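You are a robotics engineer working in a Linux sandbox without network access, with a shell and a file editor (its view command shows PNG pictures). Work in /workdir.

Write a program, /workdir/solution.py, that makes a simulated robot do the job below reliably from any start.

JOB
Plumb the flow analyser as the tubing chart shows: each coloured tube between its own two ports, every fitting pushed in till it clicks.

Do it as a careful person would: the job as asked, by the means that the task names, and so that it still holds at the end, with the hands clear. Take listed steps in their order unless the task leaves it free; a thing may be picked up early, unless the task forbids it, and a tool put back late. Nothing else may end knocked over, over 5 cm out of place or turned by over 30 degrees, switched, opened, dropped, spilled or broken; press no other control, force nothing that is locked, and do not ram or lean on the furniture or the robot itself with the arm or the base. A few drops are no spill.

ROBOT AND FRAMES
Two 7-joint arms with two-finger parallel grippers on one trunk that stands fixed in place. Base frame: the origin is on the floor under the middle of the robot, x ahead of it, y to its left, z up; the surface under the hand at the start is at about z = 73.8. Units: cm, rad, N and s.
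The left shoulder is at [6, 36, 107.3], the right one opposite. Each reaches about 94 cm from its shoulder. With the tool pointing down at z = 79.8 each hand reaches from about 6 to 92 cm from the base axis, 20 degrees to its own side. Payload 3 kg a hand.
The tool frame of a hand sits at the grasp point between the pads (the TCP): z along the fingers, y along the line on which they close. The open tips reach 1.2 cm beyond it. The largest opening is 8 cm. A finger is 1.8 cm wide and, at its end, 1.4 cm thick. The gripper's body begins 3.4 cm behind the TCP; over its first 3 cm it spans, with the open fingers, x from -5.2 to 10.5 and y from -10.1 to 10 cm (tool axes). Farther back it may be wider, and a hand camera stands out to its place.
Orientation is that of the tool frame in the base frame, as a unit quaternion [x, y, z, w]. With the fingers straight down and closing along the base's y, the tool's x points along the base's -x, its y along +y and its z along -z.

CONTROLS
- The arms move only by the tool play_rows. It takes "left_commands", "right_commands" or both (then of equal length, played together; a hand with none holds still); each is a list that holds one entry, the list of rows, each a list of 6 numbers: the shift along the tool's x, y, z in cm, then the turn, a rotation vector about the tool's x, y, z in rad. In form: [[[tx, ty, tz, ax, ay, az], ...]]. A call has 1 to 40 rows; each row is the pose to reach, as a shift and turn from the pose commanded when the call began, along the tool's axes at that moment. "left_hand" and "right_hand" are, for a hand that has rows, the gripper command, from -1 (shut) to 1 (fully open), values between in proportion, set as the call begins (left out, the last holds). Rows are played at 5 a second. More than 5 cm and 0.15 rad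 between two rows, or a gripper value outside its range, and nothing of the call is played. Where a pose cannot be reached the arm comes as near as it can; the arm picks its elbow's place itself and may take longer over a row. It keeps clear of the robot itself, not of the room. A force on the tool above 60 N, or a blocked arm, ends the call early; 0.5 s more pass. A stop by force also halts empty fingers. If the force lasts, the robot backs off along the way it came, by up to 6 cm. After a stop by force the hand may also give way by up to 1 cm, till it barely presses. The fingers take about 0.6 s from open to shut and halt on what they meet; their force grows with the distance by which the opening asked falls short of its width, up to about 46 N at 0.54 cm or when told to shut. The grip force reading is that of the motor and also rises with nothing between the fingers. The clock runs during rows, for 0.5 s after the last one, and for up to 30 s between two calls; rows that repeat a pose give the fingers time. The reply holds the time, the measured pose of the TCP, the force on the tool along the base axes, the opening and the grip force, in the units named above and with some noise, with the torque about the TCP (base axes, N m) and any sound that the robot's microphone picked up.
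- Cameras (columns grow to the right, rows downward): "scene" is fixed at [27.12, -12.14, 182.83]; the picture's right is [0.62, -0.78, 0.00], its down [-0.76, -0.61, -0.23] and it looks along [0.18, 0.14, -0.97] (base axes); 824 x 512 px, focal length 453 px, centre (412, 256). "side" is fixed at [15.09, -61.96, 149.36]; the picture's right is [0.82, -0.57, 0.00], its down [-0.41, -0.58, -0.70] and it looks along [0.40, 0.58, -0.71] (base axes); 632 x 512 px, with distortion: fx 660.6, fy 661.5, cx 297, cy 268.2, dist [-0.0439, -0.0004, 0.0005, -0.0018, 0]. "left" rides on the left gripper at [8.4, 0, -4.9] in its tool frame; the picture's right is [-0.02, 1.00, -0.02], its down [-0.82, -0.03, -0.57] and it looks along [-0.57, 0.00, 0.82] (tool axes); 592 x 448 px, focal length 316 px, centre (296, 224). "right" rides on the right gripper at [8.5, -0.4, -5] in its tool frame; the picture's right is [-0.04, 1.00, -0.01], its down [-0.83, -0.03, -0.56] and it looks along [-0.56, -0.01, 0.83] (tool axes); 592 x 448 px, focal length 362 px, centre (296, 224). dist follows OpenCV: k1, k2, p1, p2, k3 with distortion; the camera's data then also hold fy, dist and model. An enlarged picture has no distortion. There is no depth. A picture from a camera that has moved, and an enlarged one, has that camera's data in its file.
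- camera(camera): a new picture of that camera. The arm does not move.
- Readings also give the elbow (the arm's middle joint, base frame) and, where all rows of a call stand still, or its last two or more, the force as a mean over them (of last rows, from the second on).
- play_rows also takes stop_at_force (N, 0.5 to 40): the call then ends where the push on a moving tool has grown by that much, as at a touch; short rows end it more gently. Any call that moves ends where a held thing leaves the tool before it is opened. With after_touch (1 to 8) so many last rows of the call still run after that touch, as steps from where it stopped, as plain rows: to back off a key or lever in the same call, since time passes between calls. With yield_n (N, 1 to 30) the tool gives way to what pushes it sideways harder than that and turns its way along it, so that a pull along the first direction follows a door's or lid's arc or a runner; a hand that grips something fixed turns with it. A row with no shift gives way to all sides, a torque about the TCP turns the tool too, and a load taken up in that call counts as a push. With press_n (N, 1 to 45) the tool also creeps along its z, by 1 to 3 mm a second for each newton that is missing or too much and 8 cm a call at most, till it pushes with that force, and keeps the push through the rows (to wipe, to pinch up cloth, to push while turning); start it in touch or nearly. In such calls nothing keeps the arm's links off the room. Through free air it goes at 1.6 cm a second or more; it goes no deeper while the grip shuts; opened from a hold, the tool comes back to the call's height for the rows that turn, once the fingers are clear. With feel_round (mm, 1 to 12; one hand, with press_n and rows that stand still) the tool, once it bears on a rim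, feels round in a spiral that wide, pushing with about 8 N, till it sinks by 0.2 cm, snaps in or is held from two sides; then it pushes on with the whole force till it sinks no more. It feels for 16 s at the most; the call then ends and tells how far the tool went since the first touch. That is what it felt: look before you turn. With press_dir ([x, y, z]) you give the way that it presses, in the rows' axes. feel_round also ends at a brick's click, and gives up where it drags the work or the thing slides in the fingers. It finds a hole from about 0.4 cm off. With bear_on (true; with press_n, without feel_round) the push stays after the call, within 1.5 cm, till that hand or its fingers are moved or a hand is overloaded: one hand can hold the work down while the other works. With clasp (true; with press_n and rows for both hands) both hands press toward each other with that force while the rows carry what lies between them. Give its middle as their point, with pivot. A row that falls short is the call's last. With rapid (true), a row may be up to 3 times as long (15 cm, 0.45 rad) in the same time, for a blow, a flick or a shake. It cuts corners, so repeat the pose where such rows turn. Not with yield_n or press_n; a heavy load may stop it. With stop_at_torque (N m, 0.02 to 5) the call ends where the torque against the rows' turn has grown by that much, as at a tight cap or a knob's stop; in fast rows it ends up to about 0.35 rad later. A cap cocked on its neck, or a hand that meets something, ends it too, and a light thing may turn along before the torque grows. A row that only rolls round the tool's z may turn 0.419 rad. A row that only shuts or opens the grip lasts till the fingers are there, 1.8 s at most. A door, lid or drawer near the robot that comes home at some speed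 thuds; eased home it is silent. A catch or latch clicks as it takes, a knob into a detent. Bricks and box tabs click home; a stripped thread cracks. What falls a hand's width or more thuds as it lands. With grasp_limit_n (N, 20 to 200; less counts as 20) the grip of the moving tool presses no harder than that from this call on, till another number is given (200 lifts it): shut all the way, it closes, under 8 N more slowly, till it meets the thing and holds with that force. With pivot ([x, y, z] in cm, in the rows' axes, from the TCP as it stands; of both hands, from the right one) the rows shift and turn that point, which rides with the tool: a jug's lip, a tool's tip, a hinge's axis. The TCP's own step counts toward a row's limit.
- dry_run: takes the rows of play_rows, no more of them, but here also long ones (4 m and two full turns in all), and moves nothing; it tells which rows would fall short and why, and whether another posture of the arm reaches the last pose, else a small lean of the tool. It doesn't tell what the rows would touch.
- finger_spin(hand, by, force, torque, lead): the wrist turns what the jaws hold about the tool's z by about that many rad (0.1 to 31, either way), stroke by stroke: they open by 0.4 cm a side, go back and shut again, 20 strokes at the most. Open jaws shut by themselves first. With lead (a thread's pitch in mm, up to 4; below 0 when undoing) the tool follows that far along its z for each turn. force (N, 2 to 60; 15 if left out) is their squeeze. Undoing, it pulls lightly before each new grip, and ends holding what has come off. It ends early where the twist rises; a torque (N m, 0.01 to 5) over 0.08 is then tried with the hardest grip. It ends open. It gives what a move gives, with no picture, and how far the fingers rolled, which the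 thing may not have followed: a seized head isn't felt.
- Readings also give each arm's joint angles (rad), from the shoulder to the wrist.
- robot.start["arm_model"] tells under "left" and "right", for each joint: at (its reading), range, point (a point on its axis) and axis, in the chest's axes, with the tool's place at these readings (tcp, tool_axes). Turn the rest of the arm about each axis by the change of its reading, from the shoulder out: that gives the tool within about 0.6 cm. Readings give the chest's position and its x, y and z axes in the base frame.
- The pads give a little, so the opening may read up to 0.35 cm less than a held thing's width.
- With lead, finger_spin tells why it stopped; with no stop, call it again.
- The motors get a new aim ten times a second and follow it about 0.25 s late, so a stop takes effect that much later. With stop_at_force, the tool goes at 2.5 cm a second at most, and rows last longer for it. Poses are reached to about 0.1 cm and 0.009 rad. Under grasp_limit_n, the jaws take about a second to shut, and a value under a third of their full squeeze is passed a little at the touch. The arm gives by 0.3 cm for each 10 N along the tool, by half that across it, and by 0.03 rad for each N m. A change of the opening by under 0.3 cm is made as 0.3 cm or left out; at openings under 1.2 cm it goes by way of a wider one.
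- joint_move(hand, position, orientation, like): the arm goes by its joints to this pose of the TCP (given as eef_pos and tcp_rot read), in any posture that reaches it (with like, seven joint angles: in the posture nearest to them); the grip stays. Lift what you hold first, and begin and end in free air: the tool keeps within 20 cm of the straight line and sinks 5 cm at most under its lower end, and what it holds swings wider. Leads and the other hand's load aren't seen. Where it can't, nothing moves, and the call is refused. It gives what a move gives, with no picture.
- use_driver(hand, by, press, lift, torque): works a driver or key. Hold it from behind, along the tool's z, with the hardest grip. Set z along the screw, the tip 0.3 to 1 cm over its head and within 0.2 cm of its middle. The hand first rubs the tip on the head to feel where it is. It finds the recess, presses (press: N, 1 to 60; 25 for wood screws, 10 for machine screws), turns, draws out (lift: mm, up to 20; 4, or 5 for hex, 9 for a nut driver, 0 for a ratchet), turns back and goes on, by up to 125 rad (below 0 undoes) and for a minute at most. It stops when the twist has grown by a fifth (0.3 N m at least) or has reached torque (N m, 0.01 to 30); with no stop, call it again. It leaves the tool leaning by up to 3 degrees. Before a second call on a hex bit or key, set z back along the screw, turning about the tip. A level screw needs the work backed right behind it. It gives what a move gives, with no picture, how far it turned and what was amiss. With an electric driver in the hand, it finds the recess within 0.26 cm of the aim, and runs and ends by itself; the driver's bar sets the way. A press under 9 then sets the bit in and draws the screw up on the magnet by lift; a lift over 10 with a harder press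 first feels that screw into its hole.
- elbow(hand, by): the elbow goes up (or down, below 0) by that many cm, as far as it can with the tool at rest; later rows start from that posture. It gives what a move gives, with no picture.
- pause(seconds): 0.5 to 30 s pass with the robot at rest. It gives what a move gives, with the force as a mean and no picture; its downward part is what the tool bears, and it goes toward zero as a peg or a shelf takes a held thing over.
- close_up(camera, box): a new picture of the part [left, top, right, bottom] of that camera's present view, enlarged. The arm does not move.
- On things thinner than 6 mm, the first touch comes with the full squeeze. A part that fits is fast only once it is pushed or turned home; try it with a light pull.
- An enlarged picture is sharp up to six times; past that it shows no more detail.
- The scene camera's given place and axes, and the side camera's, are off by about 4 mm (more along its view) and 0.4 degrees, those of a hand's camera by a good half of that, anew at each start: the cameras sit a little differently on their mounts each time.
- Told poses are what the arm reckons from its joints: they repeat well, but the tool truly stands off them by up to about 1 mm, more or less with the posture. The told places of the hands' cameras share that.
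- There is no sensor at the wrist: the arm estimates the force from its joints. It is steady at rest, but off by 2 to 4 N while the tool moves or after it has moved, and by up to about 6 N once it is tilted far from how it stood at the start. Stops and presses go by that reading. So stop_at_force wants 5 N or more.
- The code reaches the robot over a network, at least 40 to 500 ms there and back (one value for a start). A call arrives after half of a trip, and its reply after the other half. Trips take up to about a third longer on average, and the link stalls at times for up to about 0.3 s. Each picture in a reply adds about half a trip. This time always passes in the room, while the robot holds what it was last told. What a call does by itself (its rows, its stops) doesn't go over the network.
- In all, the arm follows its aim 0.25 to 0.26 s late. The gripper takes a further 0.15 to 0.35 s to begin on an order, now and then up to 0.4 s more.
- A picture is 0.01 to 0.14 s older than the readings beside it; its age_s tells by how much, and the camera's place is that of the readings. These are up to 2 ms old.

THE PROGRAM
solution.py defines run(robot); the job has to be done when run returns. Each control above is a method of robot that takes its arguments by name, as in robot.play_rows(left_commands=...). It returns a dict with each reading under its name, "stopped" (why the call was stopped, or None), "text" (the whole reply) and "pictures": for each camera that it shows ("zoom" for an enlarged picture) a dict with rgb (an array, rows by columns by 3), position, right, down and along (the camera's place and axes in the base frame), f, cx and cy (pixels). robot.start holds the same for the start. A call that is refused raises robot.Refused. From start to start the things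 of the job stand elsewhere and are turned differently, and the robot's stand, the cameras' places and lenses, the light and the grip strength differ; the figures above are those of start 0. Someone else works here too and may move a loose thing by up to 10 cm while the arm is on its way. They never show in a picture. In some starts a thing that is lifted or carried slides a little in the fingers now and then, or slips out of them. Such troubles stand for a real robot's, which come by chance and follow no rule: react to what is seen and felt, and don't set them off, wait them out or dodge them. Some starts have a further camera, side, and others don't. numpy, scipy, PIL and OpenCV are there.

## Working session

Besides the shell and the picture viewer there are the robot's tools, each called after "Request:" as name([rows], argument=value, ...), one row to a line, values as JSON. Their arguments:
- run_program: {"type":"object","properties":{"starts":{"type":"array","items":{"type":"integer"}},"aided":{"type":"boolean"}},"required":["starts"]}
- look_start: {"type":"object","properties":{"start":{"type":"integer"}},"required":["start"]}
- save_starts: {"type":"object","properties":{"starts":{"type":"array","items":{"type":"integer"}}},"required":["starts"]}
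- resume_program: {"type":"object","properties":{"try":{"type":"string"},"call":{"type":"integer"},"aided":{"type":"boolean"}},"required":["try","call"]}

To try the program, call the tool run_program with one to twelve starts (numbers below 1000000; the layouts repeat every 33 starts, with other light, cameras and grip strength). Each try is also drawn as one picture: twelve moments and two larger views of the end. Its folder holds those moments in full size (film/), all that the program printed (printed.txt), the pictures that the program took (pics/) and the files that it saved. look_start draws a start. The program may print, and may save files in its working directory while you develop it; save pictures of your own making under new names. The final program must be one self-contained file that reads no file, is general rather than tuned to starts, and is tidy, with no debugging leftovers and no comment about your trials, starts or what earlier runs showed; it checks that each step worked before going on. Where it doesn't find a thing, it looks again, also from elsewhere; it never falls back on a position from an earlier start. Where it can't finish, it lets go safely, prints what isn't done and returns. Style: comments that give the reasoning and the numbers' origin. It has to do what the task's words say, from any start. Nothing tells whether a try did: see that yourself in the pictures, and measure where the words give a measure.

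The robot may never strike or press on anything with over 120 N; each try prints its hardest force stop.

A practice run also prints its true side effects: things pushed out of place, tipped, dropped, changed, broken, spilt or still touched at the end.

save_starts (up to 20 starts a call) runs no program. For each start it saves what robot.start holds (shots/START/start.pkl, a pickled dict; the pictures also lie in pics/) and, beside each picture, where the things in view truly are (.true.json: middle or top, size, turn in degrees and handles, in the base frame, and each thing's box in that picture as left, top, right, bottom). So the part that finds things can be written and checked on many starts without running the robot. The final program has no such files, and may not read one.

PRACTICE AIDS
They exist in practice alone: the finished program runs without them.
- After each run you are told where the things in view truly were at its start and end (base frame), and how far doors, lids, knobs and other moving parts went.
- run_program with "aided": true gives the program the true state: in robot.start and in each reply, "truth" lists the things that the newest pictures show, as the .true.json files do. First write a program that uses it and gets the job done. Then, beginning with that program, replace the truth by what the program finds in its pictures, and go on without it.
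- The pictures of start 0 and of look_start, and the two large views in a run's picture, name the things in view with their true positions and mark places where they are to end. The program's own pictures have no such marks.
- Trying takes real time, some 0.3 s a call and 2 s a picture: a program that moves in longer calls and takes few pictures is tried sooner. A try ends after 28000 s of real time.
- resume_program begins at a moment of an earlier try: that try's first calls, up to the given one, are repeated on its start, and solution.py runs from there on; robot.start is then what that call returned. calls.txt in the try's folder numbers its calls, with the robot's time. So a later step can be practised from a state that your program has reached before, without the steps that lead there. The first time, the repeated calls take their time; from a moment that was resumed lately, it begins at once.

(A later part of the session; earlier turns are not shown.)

```bash
cd /workdir && cat build.sh d.sh && cat src/a_head.py src/c_hand.py
```

```text
#!/bin/bash
# build.sh [final]
cd /workdir
if [ "$1" = final ]; then cat src/[a-y]_*.py | grep -v '#DBG$' > solution.py; else cat src/[a-z]_*.py > solution.py; fi
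python3 -c "import ast;ast.parse(open('solution.py').read())" && wc -l solution.py
#!/bin/bash
# d.sh run start [grep args]
r=$1; s=$2; shift 2
sed -e 's/the force on the tool changed by as much.*tool got/FORCE/' -e 's/(the readings are.*measured one//' /workdir/runs/${r}_start$s/dbg.txt | cut -c1-330 | grep -E "${@:-.}"
"""Plumb the flow analyser: each coloured tube between the two ports that the chart gives it.

1. Find the ten ports with both hand cameras, and from those views the cameras' mounting errors.
2. Read the colour of each port off the chart.
3. Tube by tube: take one fitting, hoist the tube clear of the others, lay it down before its
   ports and push the fitting in till it snaps; then do the same with the other fitting.
4. Look at all the ports again and redo whatever is not home.

Lengths are in cm, angles in rad, forces in N, places in the base frame unless stated.
"""
from collections import Counter
from contextlib import suppress

import cv2
import numpy as np
from scipy.cluster.hierarchy import fclusterdata
from scipy.optimize import least_squares
from scipy.signal import find_peaks
from scipy.spatial import cKDTree
from scipy.spatial.transform import Rotation

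UP = np.array([0.0, 0.0, 1.0])
DEG = np.pi / 180

# Nominal sizes, measured in enlarged pictures. Real parts differ from them by a few percent.
BENCH_Z = 73.8          # as the job states it; only aims the first look
PORT_COUNT = 10         # pump 3, mixer 4, photometer 2, waste 1: left to right, as on the chart
PORT_HEIGHT = 4.65      # a port's axis over the bench
HEX_RADIUS = 0.8        # a fitting's hexagonal body, to its corners
HEX_HALF = 1.2          # half of that body's length
AXIS_HEIGHT = 0.7       # the axis of a fitting that lies on a flat
STEM = 1.0              # the steel stem ahead of the body; all of it goes into the port
CONE = 0.8              # the white cone behind the body, where the tube comes out
CONE_RADIUS = 0.43      # at its foot
TUBE = 0.4              # a tube's thickness
HANG = 37.0             # how far a tube hangs down from the hand that holds one fitting

# Hue of each tube in degrees, and how far a colour cast or shade may move it.
HUES = {"red": (2, 22), "yellow": (50, 22), "green": (140, 28), "blue": (225, 17),
        "purple": (271, 24)}

# With the fingers leaning forward by this much, the hand's body clears the modules' front edge
# at a port, while its camera still clears the things on the bench at a pick.
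LEAN = 20 * DEG
FINGER_DROP = 1.48      # from the TCP down to the fingers' lowest corner, at that lean
OPEN = 2.6              # leaves 0.5 cm on each side of a fitting, and clears its neighbours
GRIP_PUSH = 28.0        # pushed harder than this, a fitting slides or tips between the pads
FULL_PUSH = 44.0        # push fits take up to 42 N; the arm stops at 60 N
SAFE_Z = BENCH_Z + 17   # the things on the modules reach 13 cm over the bench
REACH = 70.0            # from shoulder to wrist; the straight arm has 71.9 cm
TWIST = 145 * DEG       # of the wrist's 164 degrees; leaning sideways uses up the rest
SNAG = 9.0              # a pull that counts as caught; the force reading is off by up to 6 N
GIVE = 0.035            # how far the arm gives for each newton
MOUNT_DOUBT = np.array([0.25, 0.25, 0.35, 0.25 * DEG, 0.25 * DEG, 0.25 * DEG])  # as stated

# How hard a fitting is to get at; the numbers are its cost in the choice of the next one.
CLEAR, CROWDED, BLOCKED = 0, 2, 10
# How a push ends.
SNAPPED, ENTERED, MISSED = "snapped", "entered", "missed"


def unit(v):
    v = np.asarray(v, float)
    return v / np.linalg.norm(v, axis=-1, keepdims=True)


def wrap(angle):
    return (angle + np.pi) % (2 * np.pi) - np.pi


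def heading(yaw):
    return np.array([np.cos(yaw), np.sin(yaw), 0.0])


def attitude(yaw, lean):
    """Tool axes with the fingers closing level, leaning from straight down toward yaw."""
    return Rotation.from_euler("ZY", [yaw, -lean]).as_matrix() @ np.diag([-1.0, 1.0, -1.0])


def grid(*spans):
    """All points of a box whose spans are given as (from, to, count)."""
    axes = np.meshgrid(*[np.linspace(*span) for span in spans], indexing="ij")
    return np.stack(axes, -1).reshape(-1, len(spans))


def best_line(points, tolerance):
    """Indices of the largest set of points that lie on one straight line."""
    best = np.arange(min(len(points), 1))
    for i, a in enumerate(points):
        for b in points[:i]:
            if np.linalg.norm(b - a) > 4 * tolerance:
                along = unit(b - a)
                off = points - a - np.outer((points - a) @ along, along)
                near = np.flatnonzero(np.linalg.norm(off, axis=1) < tolerance)
                if len(near) > len(best):
                    best = near
    return best




# ---------------------------------------------------------------------------------- moving

class Trouble(Exception):
    """A step hasn't worked; the text says how that showed."""


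class Hand:
    """One arm with its gripper and camera. place, yaw and lean are the commanded pose."""

    def __init__(self, robot, side):
        self.robot, self.side, self.reply = robot, side, robot.start
        self.sign = 1 if side == "left" else -1
        self.shoulder = np.array(robot.start["chest position"]) + [6, 36 * self.sign, 0]
        self.rest_joints = self.read("joint angles")
        self.yaw = 0.0
        self.adopt_pose()
        self.start_pose = self.measured()
        self.fix = np.zeros(6)
        view = View(robot.start["pictures"][side], self.fix)
        self.eye = (view.eye - self.place) @ self.axes
        along = view.axes[:, 2] @ self.axes
        self.squint = np.arctan2(-along[0], along[2])
        self.hold = None

    def read(self, name):
        return np.array(self.reply[f"{self.side}_{name}"], float)

    def measured(self):
        return self.read("eef_pos"), Rotation.from_quat(self.read("tcp_rot")).as_matrix()

    def adopt_pose(self):
        """Take the measured pose for the commanded one, as the robot does after a stop."""
        self.place, self.axes = self.measured()
        self.yaw += wrap(np.arctan2(-self.axes[0, 1], self.axes[1, 1]) - self.yaw)
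        self.lean = np.arctan2(self.axes[:, 2] @ heading(self.yaw), -self.axes[2, 2])

    def strain(self, place, yaw, lean):
        """How much of the arm's reach or of its wrist's turn a pose needs; 1 is the limit.

        By the arm model, the wrist is 20.7 cm behind the TCP and 8.8 cm off the tool's axis,
        and it turns the hand 164 degrees either way from a heading 45 degrees inward of the arm.
        """
        axis, span = attitude(yaw, lean)[:, 2], place - self.shoulder
        twist = yaw - np.arctan2(span[1], span[0]) + 45 * DEG * self.sign
        stretch = np.hypot(span @ axis - 20.7, np.linalg.norm(np.cross(span, axis)) - 8.8)
        return max(stretch / REACH, abs(twist) / TWIST)

    def move(self, place, yaw=None, lean=None, opening=None, pace=3.5, settle=0, **guard):
        """Go there in a straight line, at pace cm a row, and stand still for settle rows."""
        start = np.array([*self.place, self.yaw, self.lean])
        goal = np.array([*place, self.yaw if yaw is None else yaw,
                         self.lean if lean is None else lean])
        way = goal - start
        count = 1 + int(max(np.linalg.norm(way[:3]) / pace, np.linalg.norm(way[3:]) / 0.12))
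        poses = [start + way * min(row / count, 1) for row in range(1, count + settle + 1)]
        orders = dict(guard)
        if opening is not None:
            orders[f"{self.side}_hand"] = opening / 4 - 1
        # Twenty rows to a call keep each turn well under half a circle.
        for first in range(0, len(poses), 20):
            part = poses[first:first + 20]
            orders[f"{self.side}_commands"] = [[np.append(
                (pose[:3] - self.place) @ self.axes,
                Rotation.from_matrix(self.axes.T @ attitude(*pose[3:])).as_rotvec()).tolist()
                for pose in part]]
            self.reply = self.robot.play_rows(**orders)
            self.place, (self.yaw, self.lean) = part[-1][:3], part[-1][3:]
            self.axes = attitude(self.yaw, self.lean)
            dbg_move(self)  #DBG
            give = 0.6 + GIVE * 1.5 * np.linalg.norm(self.read("force"))
            if self.reply["stopped"] or np.linalg.norm(self.read("eef_pos") - self.place) > give:
                self.adopt_pose()
                raise Trouble(f"the {self.side} arm stopped short")

    def grip(self, opening):
        """Set the fingers and wait for them: they start up to 0.75 s late."""
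        self.move(self.place, opening=opening, settle=4)
        return float(self.read("opening"))

    def rise(self):
        """Lift the empty hand out from among the tubes.

        A plugged tube can catch on the step behind a pad. It comes off when the hand goes back
        down and a little along the pull, which puts the slack tube midway between the fingers.
        """
        low = self.place
        for shift in (2, 4, -2, 6, 0):
            try:
                if self.place[2] < SAFE_Z - 1:
                    self.move([*self.place[:2], SAFE_Z], stop_at_force=SNAG)
                return
            except Trouble:
                across = self.axes[:, 1] * np.sign(self.axes[:, 1] @ self.read("force"))
                with suppress(Trouble):
                    self.move(low + 1.5 * UP, opening=5, stop_at_force=SNAG)
                    self.move(self.place + shift * across, stop_at_force=SNAG)
        raise Trouble(f"the {self.side} hand is caught")

    def unwind(self):
        """With the upper arm upright, its two rolling joints can wind up against each other
        till they are at their ends. Go back to a posture like the first one."""
        if np.abs(self.read("joint angles") - self.rest_joints)[[0, 2]].max() > 1.5:
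            dbg("unwind", self.side, self.read("joint angles"))  #DBG
            self.move([min(self.place[0], 50), self.place[1], SAFE_Z + 17], 0, 0)
            with suppress(self.robot.Refused):
                self.reply = self.robot.joint_move(
                    hand=self.side, position=self.place.tolist(), like=self.rest_joints.tolist(),
                    orientation=Rotation.from_matrix(self.axes).as_quat().tolist())
                self.adopt_pose()
            dbg("unwound", self.read("joint angles"), self.reply["stopped"])  #DBG

    def travel(self, place, yaw, lean, opening=None):
        """Go there with an empty hand, at a height that clears the modules."""
        self.rise()
        self.unwind()
        self.move([*place[:2], max(place[2], SAFE_Z)], yaw, lean, opening)
        if place[2] < SAFE_Z:
            self.move(place, stop_at_force=SNAG)

    def park(self):
        """Wait out to the side, clear of the other arm."""
        place = self.shoulder + [34, 16 * self.sign, 0]
        if np.linalg.norm(place - self.place) > 2:
            self.travel(place, 0, 0)

    def view(self, box=None):
        """A new picture, once the arm has come to rest; with a box, an enlarged one."""
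        self.reply = self.robot.pause(seconds=0.5)
        if box is None:
            reply = self.robot.camera(camera=self.side)
        else:
            reply = self.robot.close_up(camera=self.side, box=box)
        dbg_view(reply)  #DBG
        return View(reply["pictures"][self.side if box is None else "zoom"], self.fix)

    def pose_to_see(self, eye, target, yaw):
        """The pose that puts the camera at eye, with the target half way up its picture."""
        sight = np.subtract(target, eye)
        lean = np.arctan2(sight @ heading(yaw), -sight[2]) - self.squint
        return eye - attitude(yaw, lean) @ self.eye, yaw, lean

    def close_up(self, points):
        """An enlarged picture that shows these points, as far as the camera sees them."""
        lens = View(self.robot.start["pictures"][self.side], np.zeros(6))
        place, axes = self.start_pose
        pixels = lens.project(place + (points - self.place) @ self.axes @ axes.T)
        low, high = np.clip([pixels.min(0), pixels.max(0)], 0, lens.size)
        half = lens.size * max(*((high - low) / lens.size), 0.25) / 2
        middle = np.clip((low + high) / 2, half, lens.size - half)
        return self.view([int(edge) for edge in (*(middle - half), *(middle + half))])

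    def note_hold(self, fitting):
        self.hold = (fitting, *self.measured())

    def held(self, place=None, axes=None):
        """Where the held fitting is now, or would be with the hand in another pose."""
        if place is None:
            place, axes = self.measured()
        fitting, noted_place, noted_axes = self.hold
        turn = axes @ noted_axes.T
        yaw, dip, roll = Rotation.from_matrix(turn @ fitting.axes).as_euler("ZYX")
        middle = place + turn @ (fitting.middle - noted_place)
        return Fitting(fitting.colour, [*middle, yaw, -dip, roll, fitting.scale])
```

```bash
cd /workdir && cat src/b_vision.py
```

```text
# ---------------------------------------------------------------------------------- seeing

class View:
    """A hand camera's picture with its geometry."""

    def __init__(self, picture, fix):
        self.rgb = np.ascontiguousarray(picture["rgb"], dtype=np.uint8)
        self.f = picture["f"]
        self.centre = np.array([picture["cx"], picture["cy"]], float)
        self.size = np.array(self.rgb.shape[1::-1])
        self.told_eye = np.array(picture["position"], float)
        self.told_axes = np.array([picture[k] for k in ("right", "down", "along")], float).T
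        self.masks = {}
        self.correct(fix)

    def correct(self, fix):
        """Apply the camera's mounting error: a shift and a turn, in the camera's axes."""
        self.eye = self.told_eye + self.told_axes @ fix[:3]
        self.axes = self.told_axes @ Rotation.from_rotvec(fix[3:]).as_matrix()

    def project(self, points):
        q = (np.asarray(points) - self.eye) @ self.axes
        return self.centre + self.f * q[..., :2] / np.maximum(q[..., 2:], 1e-3)

    def rays(self, pixels):
        q = (np.asarray(pixels, float) - self.centre) / self.f
        return unit(np.concatenate([q, np.ones_like(q[..., :1])], -1) @ self.axes.T)

    def on_plane(self, pixels, level, normal=UP):
        rays = self.rays(pixels)
        return self.eye + rays * ((level - self.eye @ normal) / (rays @ normal))[..., None]

    def px_per_cm(self, points):
        return self.f / ((points - self.eye) @ self.axes[:, 2])

    def holds(self, pixels, margin=1):
        return np.all((pixels > margin) & (pixels < self.size - margin), axis=-1)

    def mask(self, colour):
        if not self.masks:
            self.masks = colour_masks(self.rgb)
        return self.masks[colour]


def pixels_of(mask):
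    """Centres of a mask's pixels: the picture's corner is at (0, 0)."""
    return np.argwhere(mask)[:, ::-1] + 0.5


def sample(image, pixels):
    """The image's values at a two-dimensional array of pixels."""
    at = np.asarray(pixels - 0.5, np.float32)
    return cv2.remap(np.asarray(image, np.float32), at[..., 0], at[..., 1], cv2.INTER_LINEAR)


def colour_masks(rgb):
    """Which pixels show each tube colour.

    The bench can be tinted much like a tube, so the cut in saturation is set for each picture,
    half way between the background and the pixels that are surely of that colour.
    """
    hue, saturation, value = cv2.split(cv2.cvtColor(
        cv2.GaussianBlur(rgb.astype(np.float32) / 255, (0, 0), 0.6), cv2.COLOR_RGB2HSV))
    masks = {}
    for colour, (middle, spread) in HUES.items():
        off = wrap((hue - middle) * DEG)
        purity = saturation * np.clip(np.cos(off), 0, 1)
        chroma = purity * value
        in_hue = np.abs(off) < spread * DEG
        dull, faint = np.percentile(purity, 75), np.percentile(chroma, 75)
        sure = in_hue & (purity > max(0.42, dull + 0.1)) & (chroma > max(0.17, faint + 0.07))
        masks[colour] = np.zeros(hue.shape, np.uint8)
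        if sure.sum() < 8:
            continue
        cut = max(0.3, (dull + np.median(purity[sure])) / 2)
        likely = in_hue & (purity > cut) & (chroma > 0.3 * np.median(chroma[sure]))
        count, parts = cv2.connectedComponents((likely | sure).astype(np.uint8))
        mask = (np.bincount(parts[sure], minlength=count) > 2)[parts].astype(np.uint8)
        # Blur spreads a colour over a dark bench; the true rim is where it has half faded.
        near = np.ones((5, 5))
        strong = 2 * chroma > cv2.dilate(chroma, near) + cv2.erode(chroma, near)
        masks[colour] = mask & (cv2.erode(mask, near) | strong)
    return masks


def centre_on_bores(view, points, across):
    """Move guesses on the modules' face to the middle of the dark bore beside each.

    Also gives how clearly a light ring closes round each: near 0.8 for a port, near 0 for
    a letter. The bore's radius is 0.3 cm and the ring's 0.8 cm.
    """
    grey = cv2.cvtColor(view.rgb, cv2.COLOR_RGB2GRAY)
    face = np.array([across, UP])
    disc = grid((-0.5, 0.5, 21), (-0.5, 0.5, 21))
    disc = disc[np.linalg.norm(disc, axis=1) < 0.52] @ face
    for _ in range(6):
        patch = sample(grey, view.project(points[:, None] + disc))
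        patch -= patch.min(1, keepdims=True)
        dark = np.clip(1.75 - 2.5 * patch / (patch.max(1, keepdims=True) + 1), 0, 1)
        points = points + dark @ disc / dark.sum(1, keepdims=True)
    circle = np.array([heading(a)[:2] for a in np.arange(16) * np.pi / 8]) @ face
    ring = sample(grey, view.project(points[:, None] + 0.57 * circle))
    bore = sample(grey, view.project(points[:, None] + 0.12 * circle))
    return points, (ring.min(1) - bore.max(1)) / (ring.max(1) + 10)


def port_pixels(view, level, across):
    """Pixels of all ports in a view, given their rough height and the way the row runs."""
    grey = cv2.cvtColor(view.rgb, cv2.COLOR_RGB2GRAY).astype(np.float32)
    spots = cv2.GaussianBlur(grey, (0, 0), 1.3) - cv2.GaussianBlur(grey, (0, 0), 4)
    pixels = pixels_of((spots == cv2.erode(spots, np.ones((5, 5)))) & (spots < -3))
    points = view.on_plane(pixels[view.rays(pixels)[:, 2] < -0.2], level)
    points = points[np.linalg.norm(points - view.eye, axis=1) < 75]
    if not len(points):
        return np.zeros((0, 2))
    points, clarity = centre_on_bores(view, points, across)
    kept = []
    for i in np.argsort(-clarity):
        if clarity[i] > 0.35 and all(np.linalg.norm(points[i] - points[j]) > 2 for j in kept):
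            kept.append(i)
    return view.project(points[kept][best_line(points[kept], 0.7)])


def chart_colours(view, foot, across):
    """The colours of the chart's ports from left to right, or None if they aren't all seen.

    A coloured line runs down from each port's dot. So a level sweep just under the dots crosses
    ten thin stripes on white paper, two of each colour; all sweeps that do so get a vote.
    """
    # Dividing by the paper beside a line takes out the camera's colour cast.
    rgb = cv2.GaussianBlur(view.rgb.astype(np.float32) / 255, (0, 0), 0.8)
    paper = cv2.morphologyEx(rgb, cv2.MORPH_CLOSE, np.ones((15, 15)))
    hue, ink, _ = cv2.split(cv2.cvtColor(rgb / (paper + 0.01), cv2.COLOR_RGB2HSV))
    ink *= paper.min(2) > np.maximum(0.25, 0.7 * paper.max(2))
    sweep = np.arange(45, -45, -0.1)[:, None]
    votes = Counter()
    for height, slope in grid((8, 36, 57), (-0.1, 0.1, 5)):
        pixels = view.project(foot + sweep * across + (height + slope * sweep) * UP)
        column, row = pixels[view.holds(pixels)].astype(int).T
        stripes = find_peaks(ink[row, column], prominence=0.18, width=(2, 25))[0]
        colours = [min(HUES, key=lambda colour: abs(wrap((HUES[colour][0] - seen) * DEG)))
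                   for seen in hue[row, column][stripes]]
        if all(colours.count(colour) == 2 for colour in HUES):
            votes[tuple(colours)] += 1
    for colours, count in votes.most_common(1):
        if count >= max(5, 0.7 * sum(votes.values())):
            return colours
    return None


class Fitting:
    """A fitting's pose: the middle of its body, yaw, pitch (stem up), roll, and its scale."""

    # The body's corners; its ends are chamfered by 0.08 cm.
    CORNERS = np.array([[x, r * np.cos(a), r * np.sin(a)]
                        for x, r in ((-HEX_HALF, HEX_RADIUS - 0.08), (0.08 - HEX_HALF, HEX_RADIUS),
                                     (HEX_HALF - 0.08, HEX_RADIUS), (HEX_HALF, HEX_RADIUS - 0.08))
                        for a in np.arange(6) * np.pi / 3])

    def __init__(self, colour, pose, match=0.0):
        self.colour, self.pose, self.match = colour, np.array(pose, float), match
        self.middle = self.pose[:3]
        self.yaw, self.pitch, self.roll, self.scale = self.pose[3:]
        self.axes = Rotation.from_euler("ZYX", [self.yaw, -self.pitch, self.roll]).as_matrix()

    def point(self, along):
        """A point of the axis, by its nominal distance ahead of the middle."""
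        return self.middle + self.axes[:, 0] * along * self.scale

    def placed(self, shape):
        """Points given in the nominal fitting's own axes, in the base frame."""
        return self.middle + self.scale * shape @ self.axes.T

    def grasp(self):
        """The hand's pose to take it: the pads on its rear, the front 0.5 cm sticking out."""
        return self.point(-0.6) + (FINGER_DROP + 0.1 - AXIS_HEIGHT) * UP, wrap(self.yaw), LEAN

    def changed(self, shift=(0, 0, 0), pitch=0, roll=0):
        return Fitting(self.colour, self.pose + [*shift, 0, pitch, roll, 0])


def body_rims(view, fitting):
    """Sixty points round the body's outline, in its own axes, and their normals in the picture."""
    corners = view.project(fitting.placed(Fitting.CORNERS))
    hull = cv2.convexHull(corners.astype(np.float32), returnPoints=False)[:, 0]
    hull = np.append(hull, hull[0])
    sides = np.diff(corners[hull], axis=0)
    way = np.append(0, np.cumsum(np.linalg.norm(sides, axis=1)))
    at = (np.arange(60) + 0.5) / 60 * way[-1]
    shape = np.column_stack([np.interp(at, way, axis) for axis in Fitting.CORNERS[hull].T])
    return shape, unit(sides[np.searchsorted(way, at) - 1])[:, ::-1] * [1, -1]


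def tail_rims(view, fitting):
    """The same for a fitting in the fingers, which is seen from behind.

    Glare whitens its top face there, so the rims used are the rear face's lower outline and
    the upper halves of the cone's foot and of the tube's root, whose offset tells the pitch.
    """
    shape, normals = body_rims(view, fitting)
    rear = shape[:, 0] < 0.1 - HEX_HALF
    rims = [(shape[rear], normals[rear])]
    spokes = np.array([[0, np.sin(a), np.cos(a)]
                       for a in fitting.roll + np.linspace(-75, 75, 16) * DEG])
    for behind, radius, outward in ((0, CONE_RADIUS, -1), (CONE, TUBE / 2, 1)):
        circle = [-HEX_HALF - behind, 0, 0] + radius * spokes
        near, far = (view.project(fitting.placed(circle + k * spokes)) for k in (0, 0.1 * outward))
        rims.append((circle, unit(far - near)))
    return [np.vstack(part) for part in zip(*rims)]


class Outline:
    """Where the fitting's colour ends in a view, searched for across the expected rims.

    Where the colour runs on, as into the tube, nothing is found.
    """

    def __init__(self, view, fitting, rims, reach):
        self.view, self.px_per_cm = view, view.px_per_cm(fitting.middle)
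        self.blur = 0.015 + 0.5 / self.px_per_cm
        shape, normals = rims(view, fitting)
        points = view.project(fitting.placed(shape))
        steps = np.linspace(-1, 1, 61) * (reach + self.blur) * self.px_per_cm
        lines = points[:, None] + steps[:, None] * normals[:, None]
        inside = sample(view.mask(fitting.colour), lines) > 0.5
        rim = inside[:, :-1] & ~inside[:, 1:] & view.holds(lines[:, 1:])
        between = (steps[:-1] + steps[1:]) / 2
        nearest = between[np.argmin(np.where(rim, np.abs(between), np.inf), axis=1)]
        found = rim.any(1)
        self.shape, self.normals = shape[found], normals[found]
        self.rim = (points + normals * nearest[:, None])[found]
        self.searched = max(np.sum(view.holds(points) | found), 20)

    def gaps(self, fitting):
        """How far a fitting's rims are from those found, in blur widths."""
        off = self.view.project(fitting.placed(self.shape)) - self.rim
        return np.sum(off * self.normals, axis=1) / self.px_per_cm / self.blur


def fit_fitting(views, guess, doubt, starts, rims=body_rims):
    """Fit a fitting's pose to the views, from each of the starts, and give the best.

    doubt tells how far each number of the guess may be off. The result's match is the share
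    of the rims found where the fit puts them, in the view where that share is least.
    """
    def misfit(pose, outlines, slack):
        # A Cauchy loss discounts shadows and crossing tubes. Neighbouring rim points err
        # alike, so each counts for a quarter of a measurement.
        fitting = Fitting(guess.colour, pose)
        gap = np.concatenate([outline.gaps(fitting) for outline in outlines])
        robust = np.sign(gap) * slack * np.sqrt(np.log1p((gap / slack) ** 2))
        return np.concatenate([robust / 2, (pose - guess.pose) / doubt])

    def refine(fitting):
        for reach, slack in ((0.6, 4), (0.4, 2.5), (0.25, 1.5), (0.15, 1)):
            outlines = [Outline(view, fitting, rims, reach) for view in views]
            fitting = Fitting(guess.colour, least_squares(
                misfit, fitting.pose, args=(outlines, slack), x_scale=doubt, max_nfev=8).x)
        fitting.match = min(np.sum(np.abs(outline.gaps(fitting)) < 2) / outline.searched
                            for outline in outlines)
        return fitting

    if not all(view.holds(view.project(guess.middle), -80) for view in views):
        return Fitting(guess.colour, guess.pose)
    return max(map(refine, starts), key=lambda fitting: fitting.match)


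def tail_evidence(view, fitting):
    """How well the picture behind the body shows a white cone and then the tube, 0 to 2."""
    def patch(image, along, half_width):
        points = grid((*along, 5), (-half_width, half_width, 9), (0, 0, 1)) @ fitting.axes.T
        return sample(image, view.project(fitting.middle + points).reshape(5, 9, 2))

    white = patch(view.rgb.min(2), (-HEX_HALF - 0.7, -HEX_HALF - 0.3), 0.3).mean() / 150
    end = -HEX_HALF - CONE
    tube = patch(view.mask(fitting.colour), (end - 1.3, end - 0.3), 0.6).max(1).mean()
    return min(white, 1) + tube


def lying_fittings(view, colour, bench, wanted):
    """Fittings of one colour in a view from above, at the places that wanted(point) allows."""
    mask = view.mask(colour)
    level = bench + AXIS_HEIGHT
    # The body is at least 0.7 cm thick from its rim to its middle, two tubes side by side 0.4.
    depth = cv2.distanceTransform(cv2.morphologyEx(mask, cv2.MORPH_CLOSE, np.ones((3, 3))),
                                  cv2.DIST_L2, cv2.DIST_MASK_PRECISE)
    inner = depth > 0
    depth[inner] = (depth[inner] - 0.5) / view.px_per_cm(view.on_plane(pixels_of(inner), level))
    count, cores = cv2.connectedComponents((depth > 0.43).astype(np.uint8))
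    found = []
    for core in range(1, count):
        pixel = pixels_of(cores == core).mean(0)
        middle = view.on_plane(pixel, level)
        if depth[cores == core].max() > 1.4 or not view.holds(pixel, 30) or not wanted(middle):
            continue
        turns = [Fitting(colour, [*middle, yaw, 0, 0, 1])
                 for yaw in np.arange(-18, 18) * 10 * DEG]
        evidence = np.array([tail_evidence(view, turn) for turn in turns])
        guess = turns[np.argmax(2 * evidence + np.roll(evidence, 1) + np.roll(evidence, -1))]
        fitting = fit_fitting([view], guess, [1, 1, 0.05, 0.5, 0.03, 0.2, 0.08], [guess])
        if fitting.match > 0.55 and tail_evidence(view, fitting) > 0.8 and all(
                np.linalg.norm(fitting.middle - other.middle) > 1.2 for other in found):
            found.append(fitting)
    return found
```

```bash
cd /workdir && cat src/d_survey.py src/z_dbg.py
```

```text
# ---------------------------------------------------------------------------------- surveying

class Panel:
    """The row of ports from left to right, and a frame on the bench under its middle:
    out from the modules' face, to the left, and up."""

    def __init__(self, ports):
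        self.ports = ports[np.argsort(-ports[:, 1])]
        self.left = unit((self.ports[0] - self.ports[-1]) * [1, 1, 0])
        self.ahead = np.cross(self.left, UP)
        self.yaw = np.arctan2(self.ahead[1], self.ahead[0])
        self.origin = (self.ports[0] + self.ports[-1]) / 2 - PORT_HEIGHT * UP
        self.bench = self.origin[2]
        self.axes = np.array([-self.ahead, self.left, UP])
        self.sides = self.local(self.ports)[:, 1]

    def at(self, out, side, up):
        return self.origin + np.array([out, side, up]) @ self.axes

    def local(self, points):
        return (points - self.origin) @ self.axes.T


def adjust_bundle(sightings):
    """The ports' places and both cameras' mounting errors, from (hand's number, view, pixels)."""
    def cloud(level):
        return np.vstack([view.on_plane(pixels, level) for _, view, pixels in sightings])

    # At the ports' true height, the rays from all views meet.
    points = cloud(max(BENCH_Z + PORT_HEIGHT + np.arange(-3, 3, 0.1),
                       key=lambda level: len(cKDTree(cloud(level)).query_pairs(0.7))))
    heaps = fclusterdata(points, 1.2, "distance")
    ports = np.array([np.median(points[heaps == heap], axis=0)
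                      for heap, count in Counter(heaps).items() if count > 1])
    if len(ports) != PORT_COUNT:
        return None
    gaps, owners = cKDTree(ports).query(points)
    cuts = np.cumsum([len(pixels) for _, _, pixels in sightings])
    design = np.column_stack([np.ones(PORT_COUNT), ports[:, 1]])

    def misfit(numbers):
        fixes, places = numbers[:12].reshape(2, 6), numbers[12:].reshape(-1, 3)
        errors = []
        for (hand, view, pixels), owner in zip(sightings, np.split(owners, cuts)):
            view.correct(fixes[hand] * MOUNT_DOUBT)
            seen = places[owner]
            errors.append((view.project(seen) - pixels) / view.px_per_cm(seen)[:, None])
        # A sighting is as good as the arm's pose, 0.05 cm; the row is straight and level.
        bow = places[:, 0] - design @ np.linalg.lstsq(design, places[:, 0], rcond=None)[0]
        return np.concatenate([np.vstack(errors)[gaps < 1.2].ravel() / 0.05, numbers[:12],
                               bow / 0.1, (places[:, 2] - places[:, 2].mean()) / 0.1])

    numbers = least_squares(misfit, np.append(np.zeros(12), ports), loss="soft_l1", f_scale=2).x
    dbg("bundle", [len(s[2]) for s in sightings], "rms", np.std(misfit(numbers)), numbers[:12])  #DBG
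    return numbers[12:].reshape(-1, 3), numbers[:12].reshape(2, 6) * MOUNT_DOUBT


def survey(hands):
    """Find the ports: roughly from afar, then closely from three sides with each hand."""
    def sight(number, eye, target, across):
        hand = hands[number]
        yaw = np.arctan2(*np.subtract(target, eye)[1::-1])
        hand.travel(*hand.pose_to_see(eye, target, yaw), opening=8)
        view = hand.view()
        pixels = port_pixels(view, level, across)
        sightings.append((number, view, pixels))
        return view.on_plane(pixels, level)

    level, sightings, rough = BENCH_Z + PORT_HEIGHT, [], np.zeros((0, 3))
    for shift in (0, 8, -6):
        for number, hand in enumerate(hands):
            eye, target = [38 + shift, 26 * hand.sign, level + 24], [75, 16 * hand.sign, level]
            rough = np.vstack([rough, sight(number, eye, target, heading(90 * DEG))])
        row = rough[best_line(rough, 1.0)]
        if len(row) < PORT_COUNT:
            continue
        panel = Panel(row)
        for number, hand in enumerate(hands):
            hands[1 - number].park()
            for side, swing, rise in ((22, 25, 50), (16, 0, 30), (10, -30, 42)):
                target = panel.at(0, hand.sign * (side + shift), PORT_HEIGHT)
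                toward = heading(panel.yaw + hand.sign * swing * DEG)
                eye = target + 26 * (np.sin(rise * DEG) * UP - np.cos(rise * DEG) * toward)
                sight(number, eye, target, panel.left)
        found = adjust_bundle(sightings)
        if found:
            ports, (hands[0].fix, hands[1].fix) = found
            return Panel(ports)
    raise Trouble("the ten ports weren't found")


def read_chart(hands, panel):
    """The colour of each port. The chart stands about 20 cm behind the modules' face."""
    for out, side, up in ((22, 0, 34), (16, 6, 30), (16, -6, 30), (30, 0, 40)):
        eye = panel.at(out, side, up)
        hand, other = hands if eye[1] > 0 else hands[::-1]
        other.park()
        hand.travel(*hand.pose_to_see(eye, panel.at(-20, side, 16), panel.yaw), opening=8)
        colours = chart_colours(hand.view(), panel.at(-20, 0, 0), panel.left)
        if colours:
            return colours
    raise Trouble("the chart couldn't be read")


class Layout:
    """The loose fittings and all tubes before the modules, as seen from above."""

    def __init__(self, panel):
        self.panel, self.fittings = panel, []
        self.tubes = {colour: np.zeros((0, 3)) for colour in HUES}

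    def on_bench(self, points):
        out, side, _ = self.panel.local(points).T
        return (out > 0.4) & (out < 45) & (np.abs(side) < 62)

    def add(self, view):
        for colour in HUES:
            points = view.on_plane(pixels_of(view.mask(colour))[::3], self.panel.bench + TUBE)
            self.tubes[colour] = np.vstack([self.tubes[colour], points[self.on_bench(points)]])
            for new in lying_fittings(view, colour, self.panel.bench, self.on_bench):
                if not self.find(new, 1.5):
                    self.fittings.append(new)

    def find(self, fitting, within):
        return next((seen for seen in self.fittings if seen.colour == fitting.colour
                     and np.linalg.norm(seen.middle - fitting.middle) < within), None)

    def points_of(self, colours):
        return np.vstack([np.zeros((0, 3))] + [self.tubes[colour] for colour in colours])

    def bight(self, fitting):
        """1 if the rest of its tube lies to the left of a fitting, -1 if to the right."""
        left = heading(fitting.yaw + 90 * DEG)
        return 1 if np.mean((self.tubes[fitting.colour] - fitting.middle) @ left) > 0 else -1

    def trace(self, fitting):
        """Follow the tube back from a fitting, 1 cm at a time: places, and yaws toward it."""
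        place = fitting.point(-HEX_HALF - CONE) * [1, 1, 0] + self.panel.bench * UP
        back, course = -heading(fitting.yaw), []
        for _ in range(14):
            span = (self.tubes[fitting.colour] - place) * [1, 1, 0]
            far = np.linalg.norm(span, axis=1)
            onward = (far > 0.5) & (far < 1.8) & (span @ back > 0.75 * far)
            if not onward.any():
                break
            back = unit(span[onward].mean(0))
            place = place + back
            course.append((place, np.arctan2(-back[1], -back[0])))
        return course

    def room(self, points, place, yaw):
        """How far to either side of a grasp the strip that the fingers come down on is free."""
        span = points - place
        across = np.abs(span @ heading(yaw + 90 * DEG))
        return across[np.abs(span @ heading(yaw)) < 1.6].min(initial=np.inf)

    def hindrance(self, fitting, place, yaw, fixed):
        """What is in the way of a grasp on this fitting or its tube; fixed tubes are plugged.

        The open fingers take up the room from 1.3 to 2.8 cm on each side. They can stand on a
        tube that lies on the bench, but not on a fitting, and a plugged tube arches over the
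        bench: between the fingers it would be caught.
        """
        bodies = [other.point(along) for other in self.fittings if other is not fitting
                  for along in (-1.5, 0, 1.5)]
        room = self.room(self.points_of(set(HUES) - {fitting.colour}), place, yaw)
        if (room < 0.55 or self.room(self.points_of(fixed - {fitting.colour}), place, yaw) < 1.7
                or self.room(np.reshape(bodies, (-1, 3)), place, yaw) < 3.6):
            return BLOCKED
        return CROWDED if room < 2.9 else CLEAR

    def clear_spot(self, colour, outs, sides, shunned):
        """The place in a patch of the bench with most room round it, the more central the better."""
        spots = np.array([self.panel.at(*spot, 0) for spot in grid((*outs, 7), (*sides, 11))])
        taken = np.vstack([self.points_of(set(HUES) - {colour}), self.panel.origin, *shunned])
        room = cKDTree(taken[:, :2]).query(spots[:, :2])[0]
        off_centre = np.linalg.norm(spots - spots.mean(0), axis=1)
        return spots[np.argmax(np.minimum(room, 4.5) - 0.1 * off_centre)]


_D = dict(truth=[], f=None, calls=0)
def _fmt(x):
    if isinstance(x, np.ndarray) and x.ndim: return "[" + " ".join(f"{v:.2f}" for v in x.ravel()) + "]"
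    if isinstance(x, (float, np.floating, np.ndarray)): return f"{float(x):.2f}"
    return str(x).replace("'", "").replace(", ", ",")
def dbg(*a):
    if _D["f"] is None: _D["f"] = open("dbg.txt", "w")
    _D["f"].write(f"#{_D['calls']} " + " ".join(_fmt(x) for x in a) + "\n"); _D["f"].flush()
def dbg_move(hand):
    r = hand.reply
    heard = [l for l in r["text"].split("\n") if l.startswith("heard") and l != "heard: snap"]
    if r["stopped"] or heard: dbg("MOVE", hand.side, r["stopped"], heard, hand.read("eef_pos"), hand.place, hand.read("force"), hand.read("opening"))
def dbg_view(reply):
    _D["truth"] = reply.get("truth") or []
def dbg_fit(name, f, guess=None):
    T = [t for t in _D["truth"] if t["name"].startswith(f.colour) and "fitting" in t["name"]]
    out = [name, f"m{f.match:.2f} s{f.scale:.3f} p{f.pitch / DEG:.0f} r{f.roll / DEG % 60:.0f}"]
    if guess is not None: out += ["vs guess", f.middle - guess.middle, f"y{wrap(f.yaw - guess.yaw) / DEG:.1f}"]
    if T:
        t = min(T, key=lambda t: np.linalg.norm(t["centre"] - f.middle))
        out += ["err", f.point(.1) - t["centre"], f"y{wrap(f.yaw - (t['yaw'] + 90) * DEG) / DEG:.0f} truep{t['tilt'] - 90}"]
    dbg(*out)
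class _Count:
    def __init__(s, r): s._r = r
    def __getattr__(s, k):
        v = getattr(s._r, k)
        if k in ("start", "Refused"): return v
        def call(**kw):
            _D["calls"] += 1
            return v(**kw)
        return call
_run = run
def run(robot):
    _run(_Count(robot))
```

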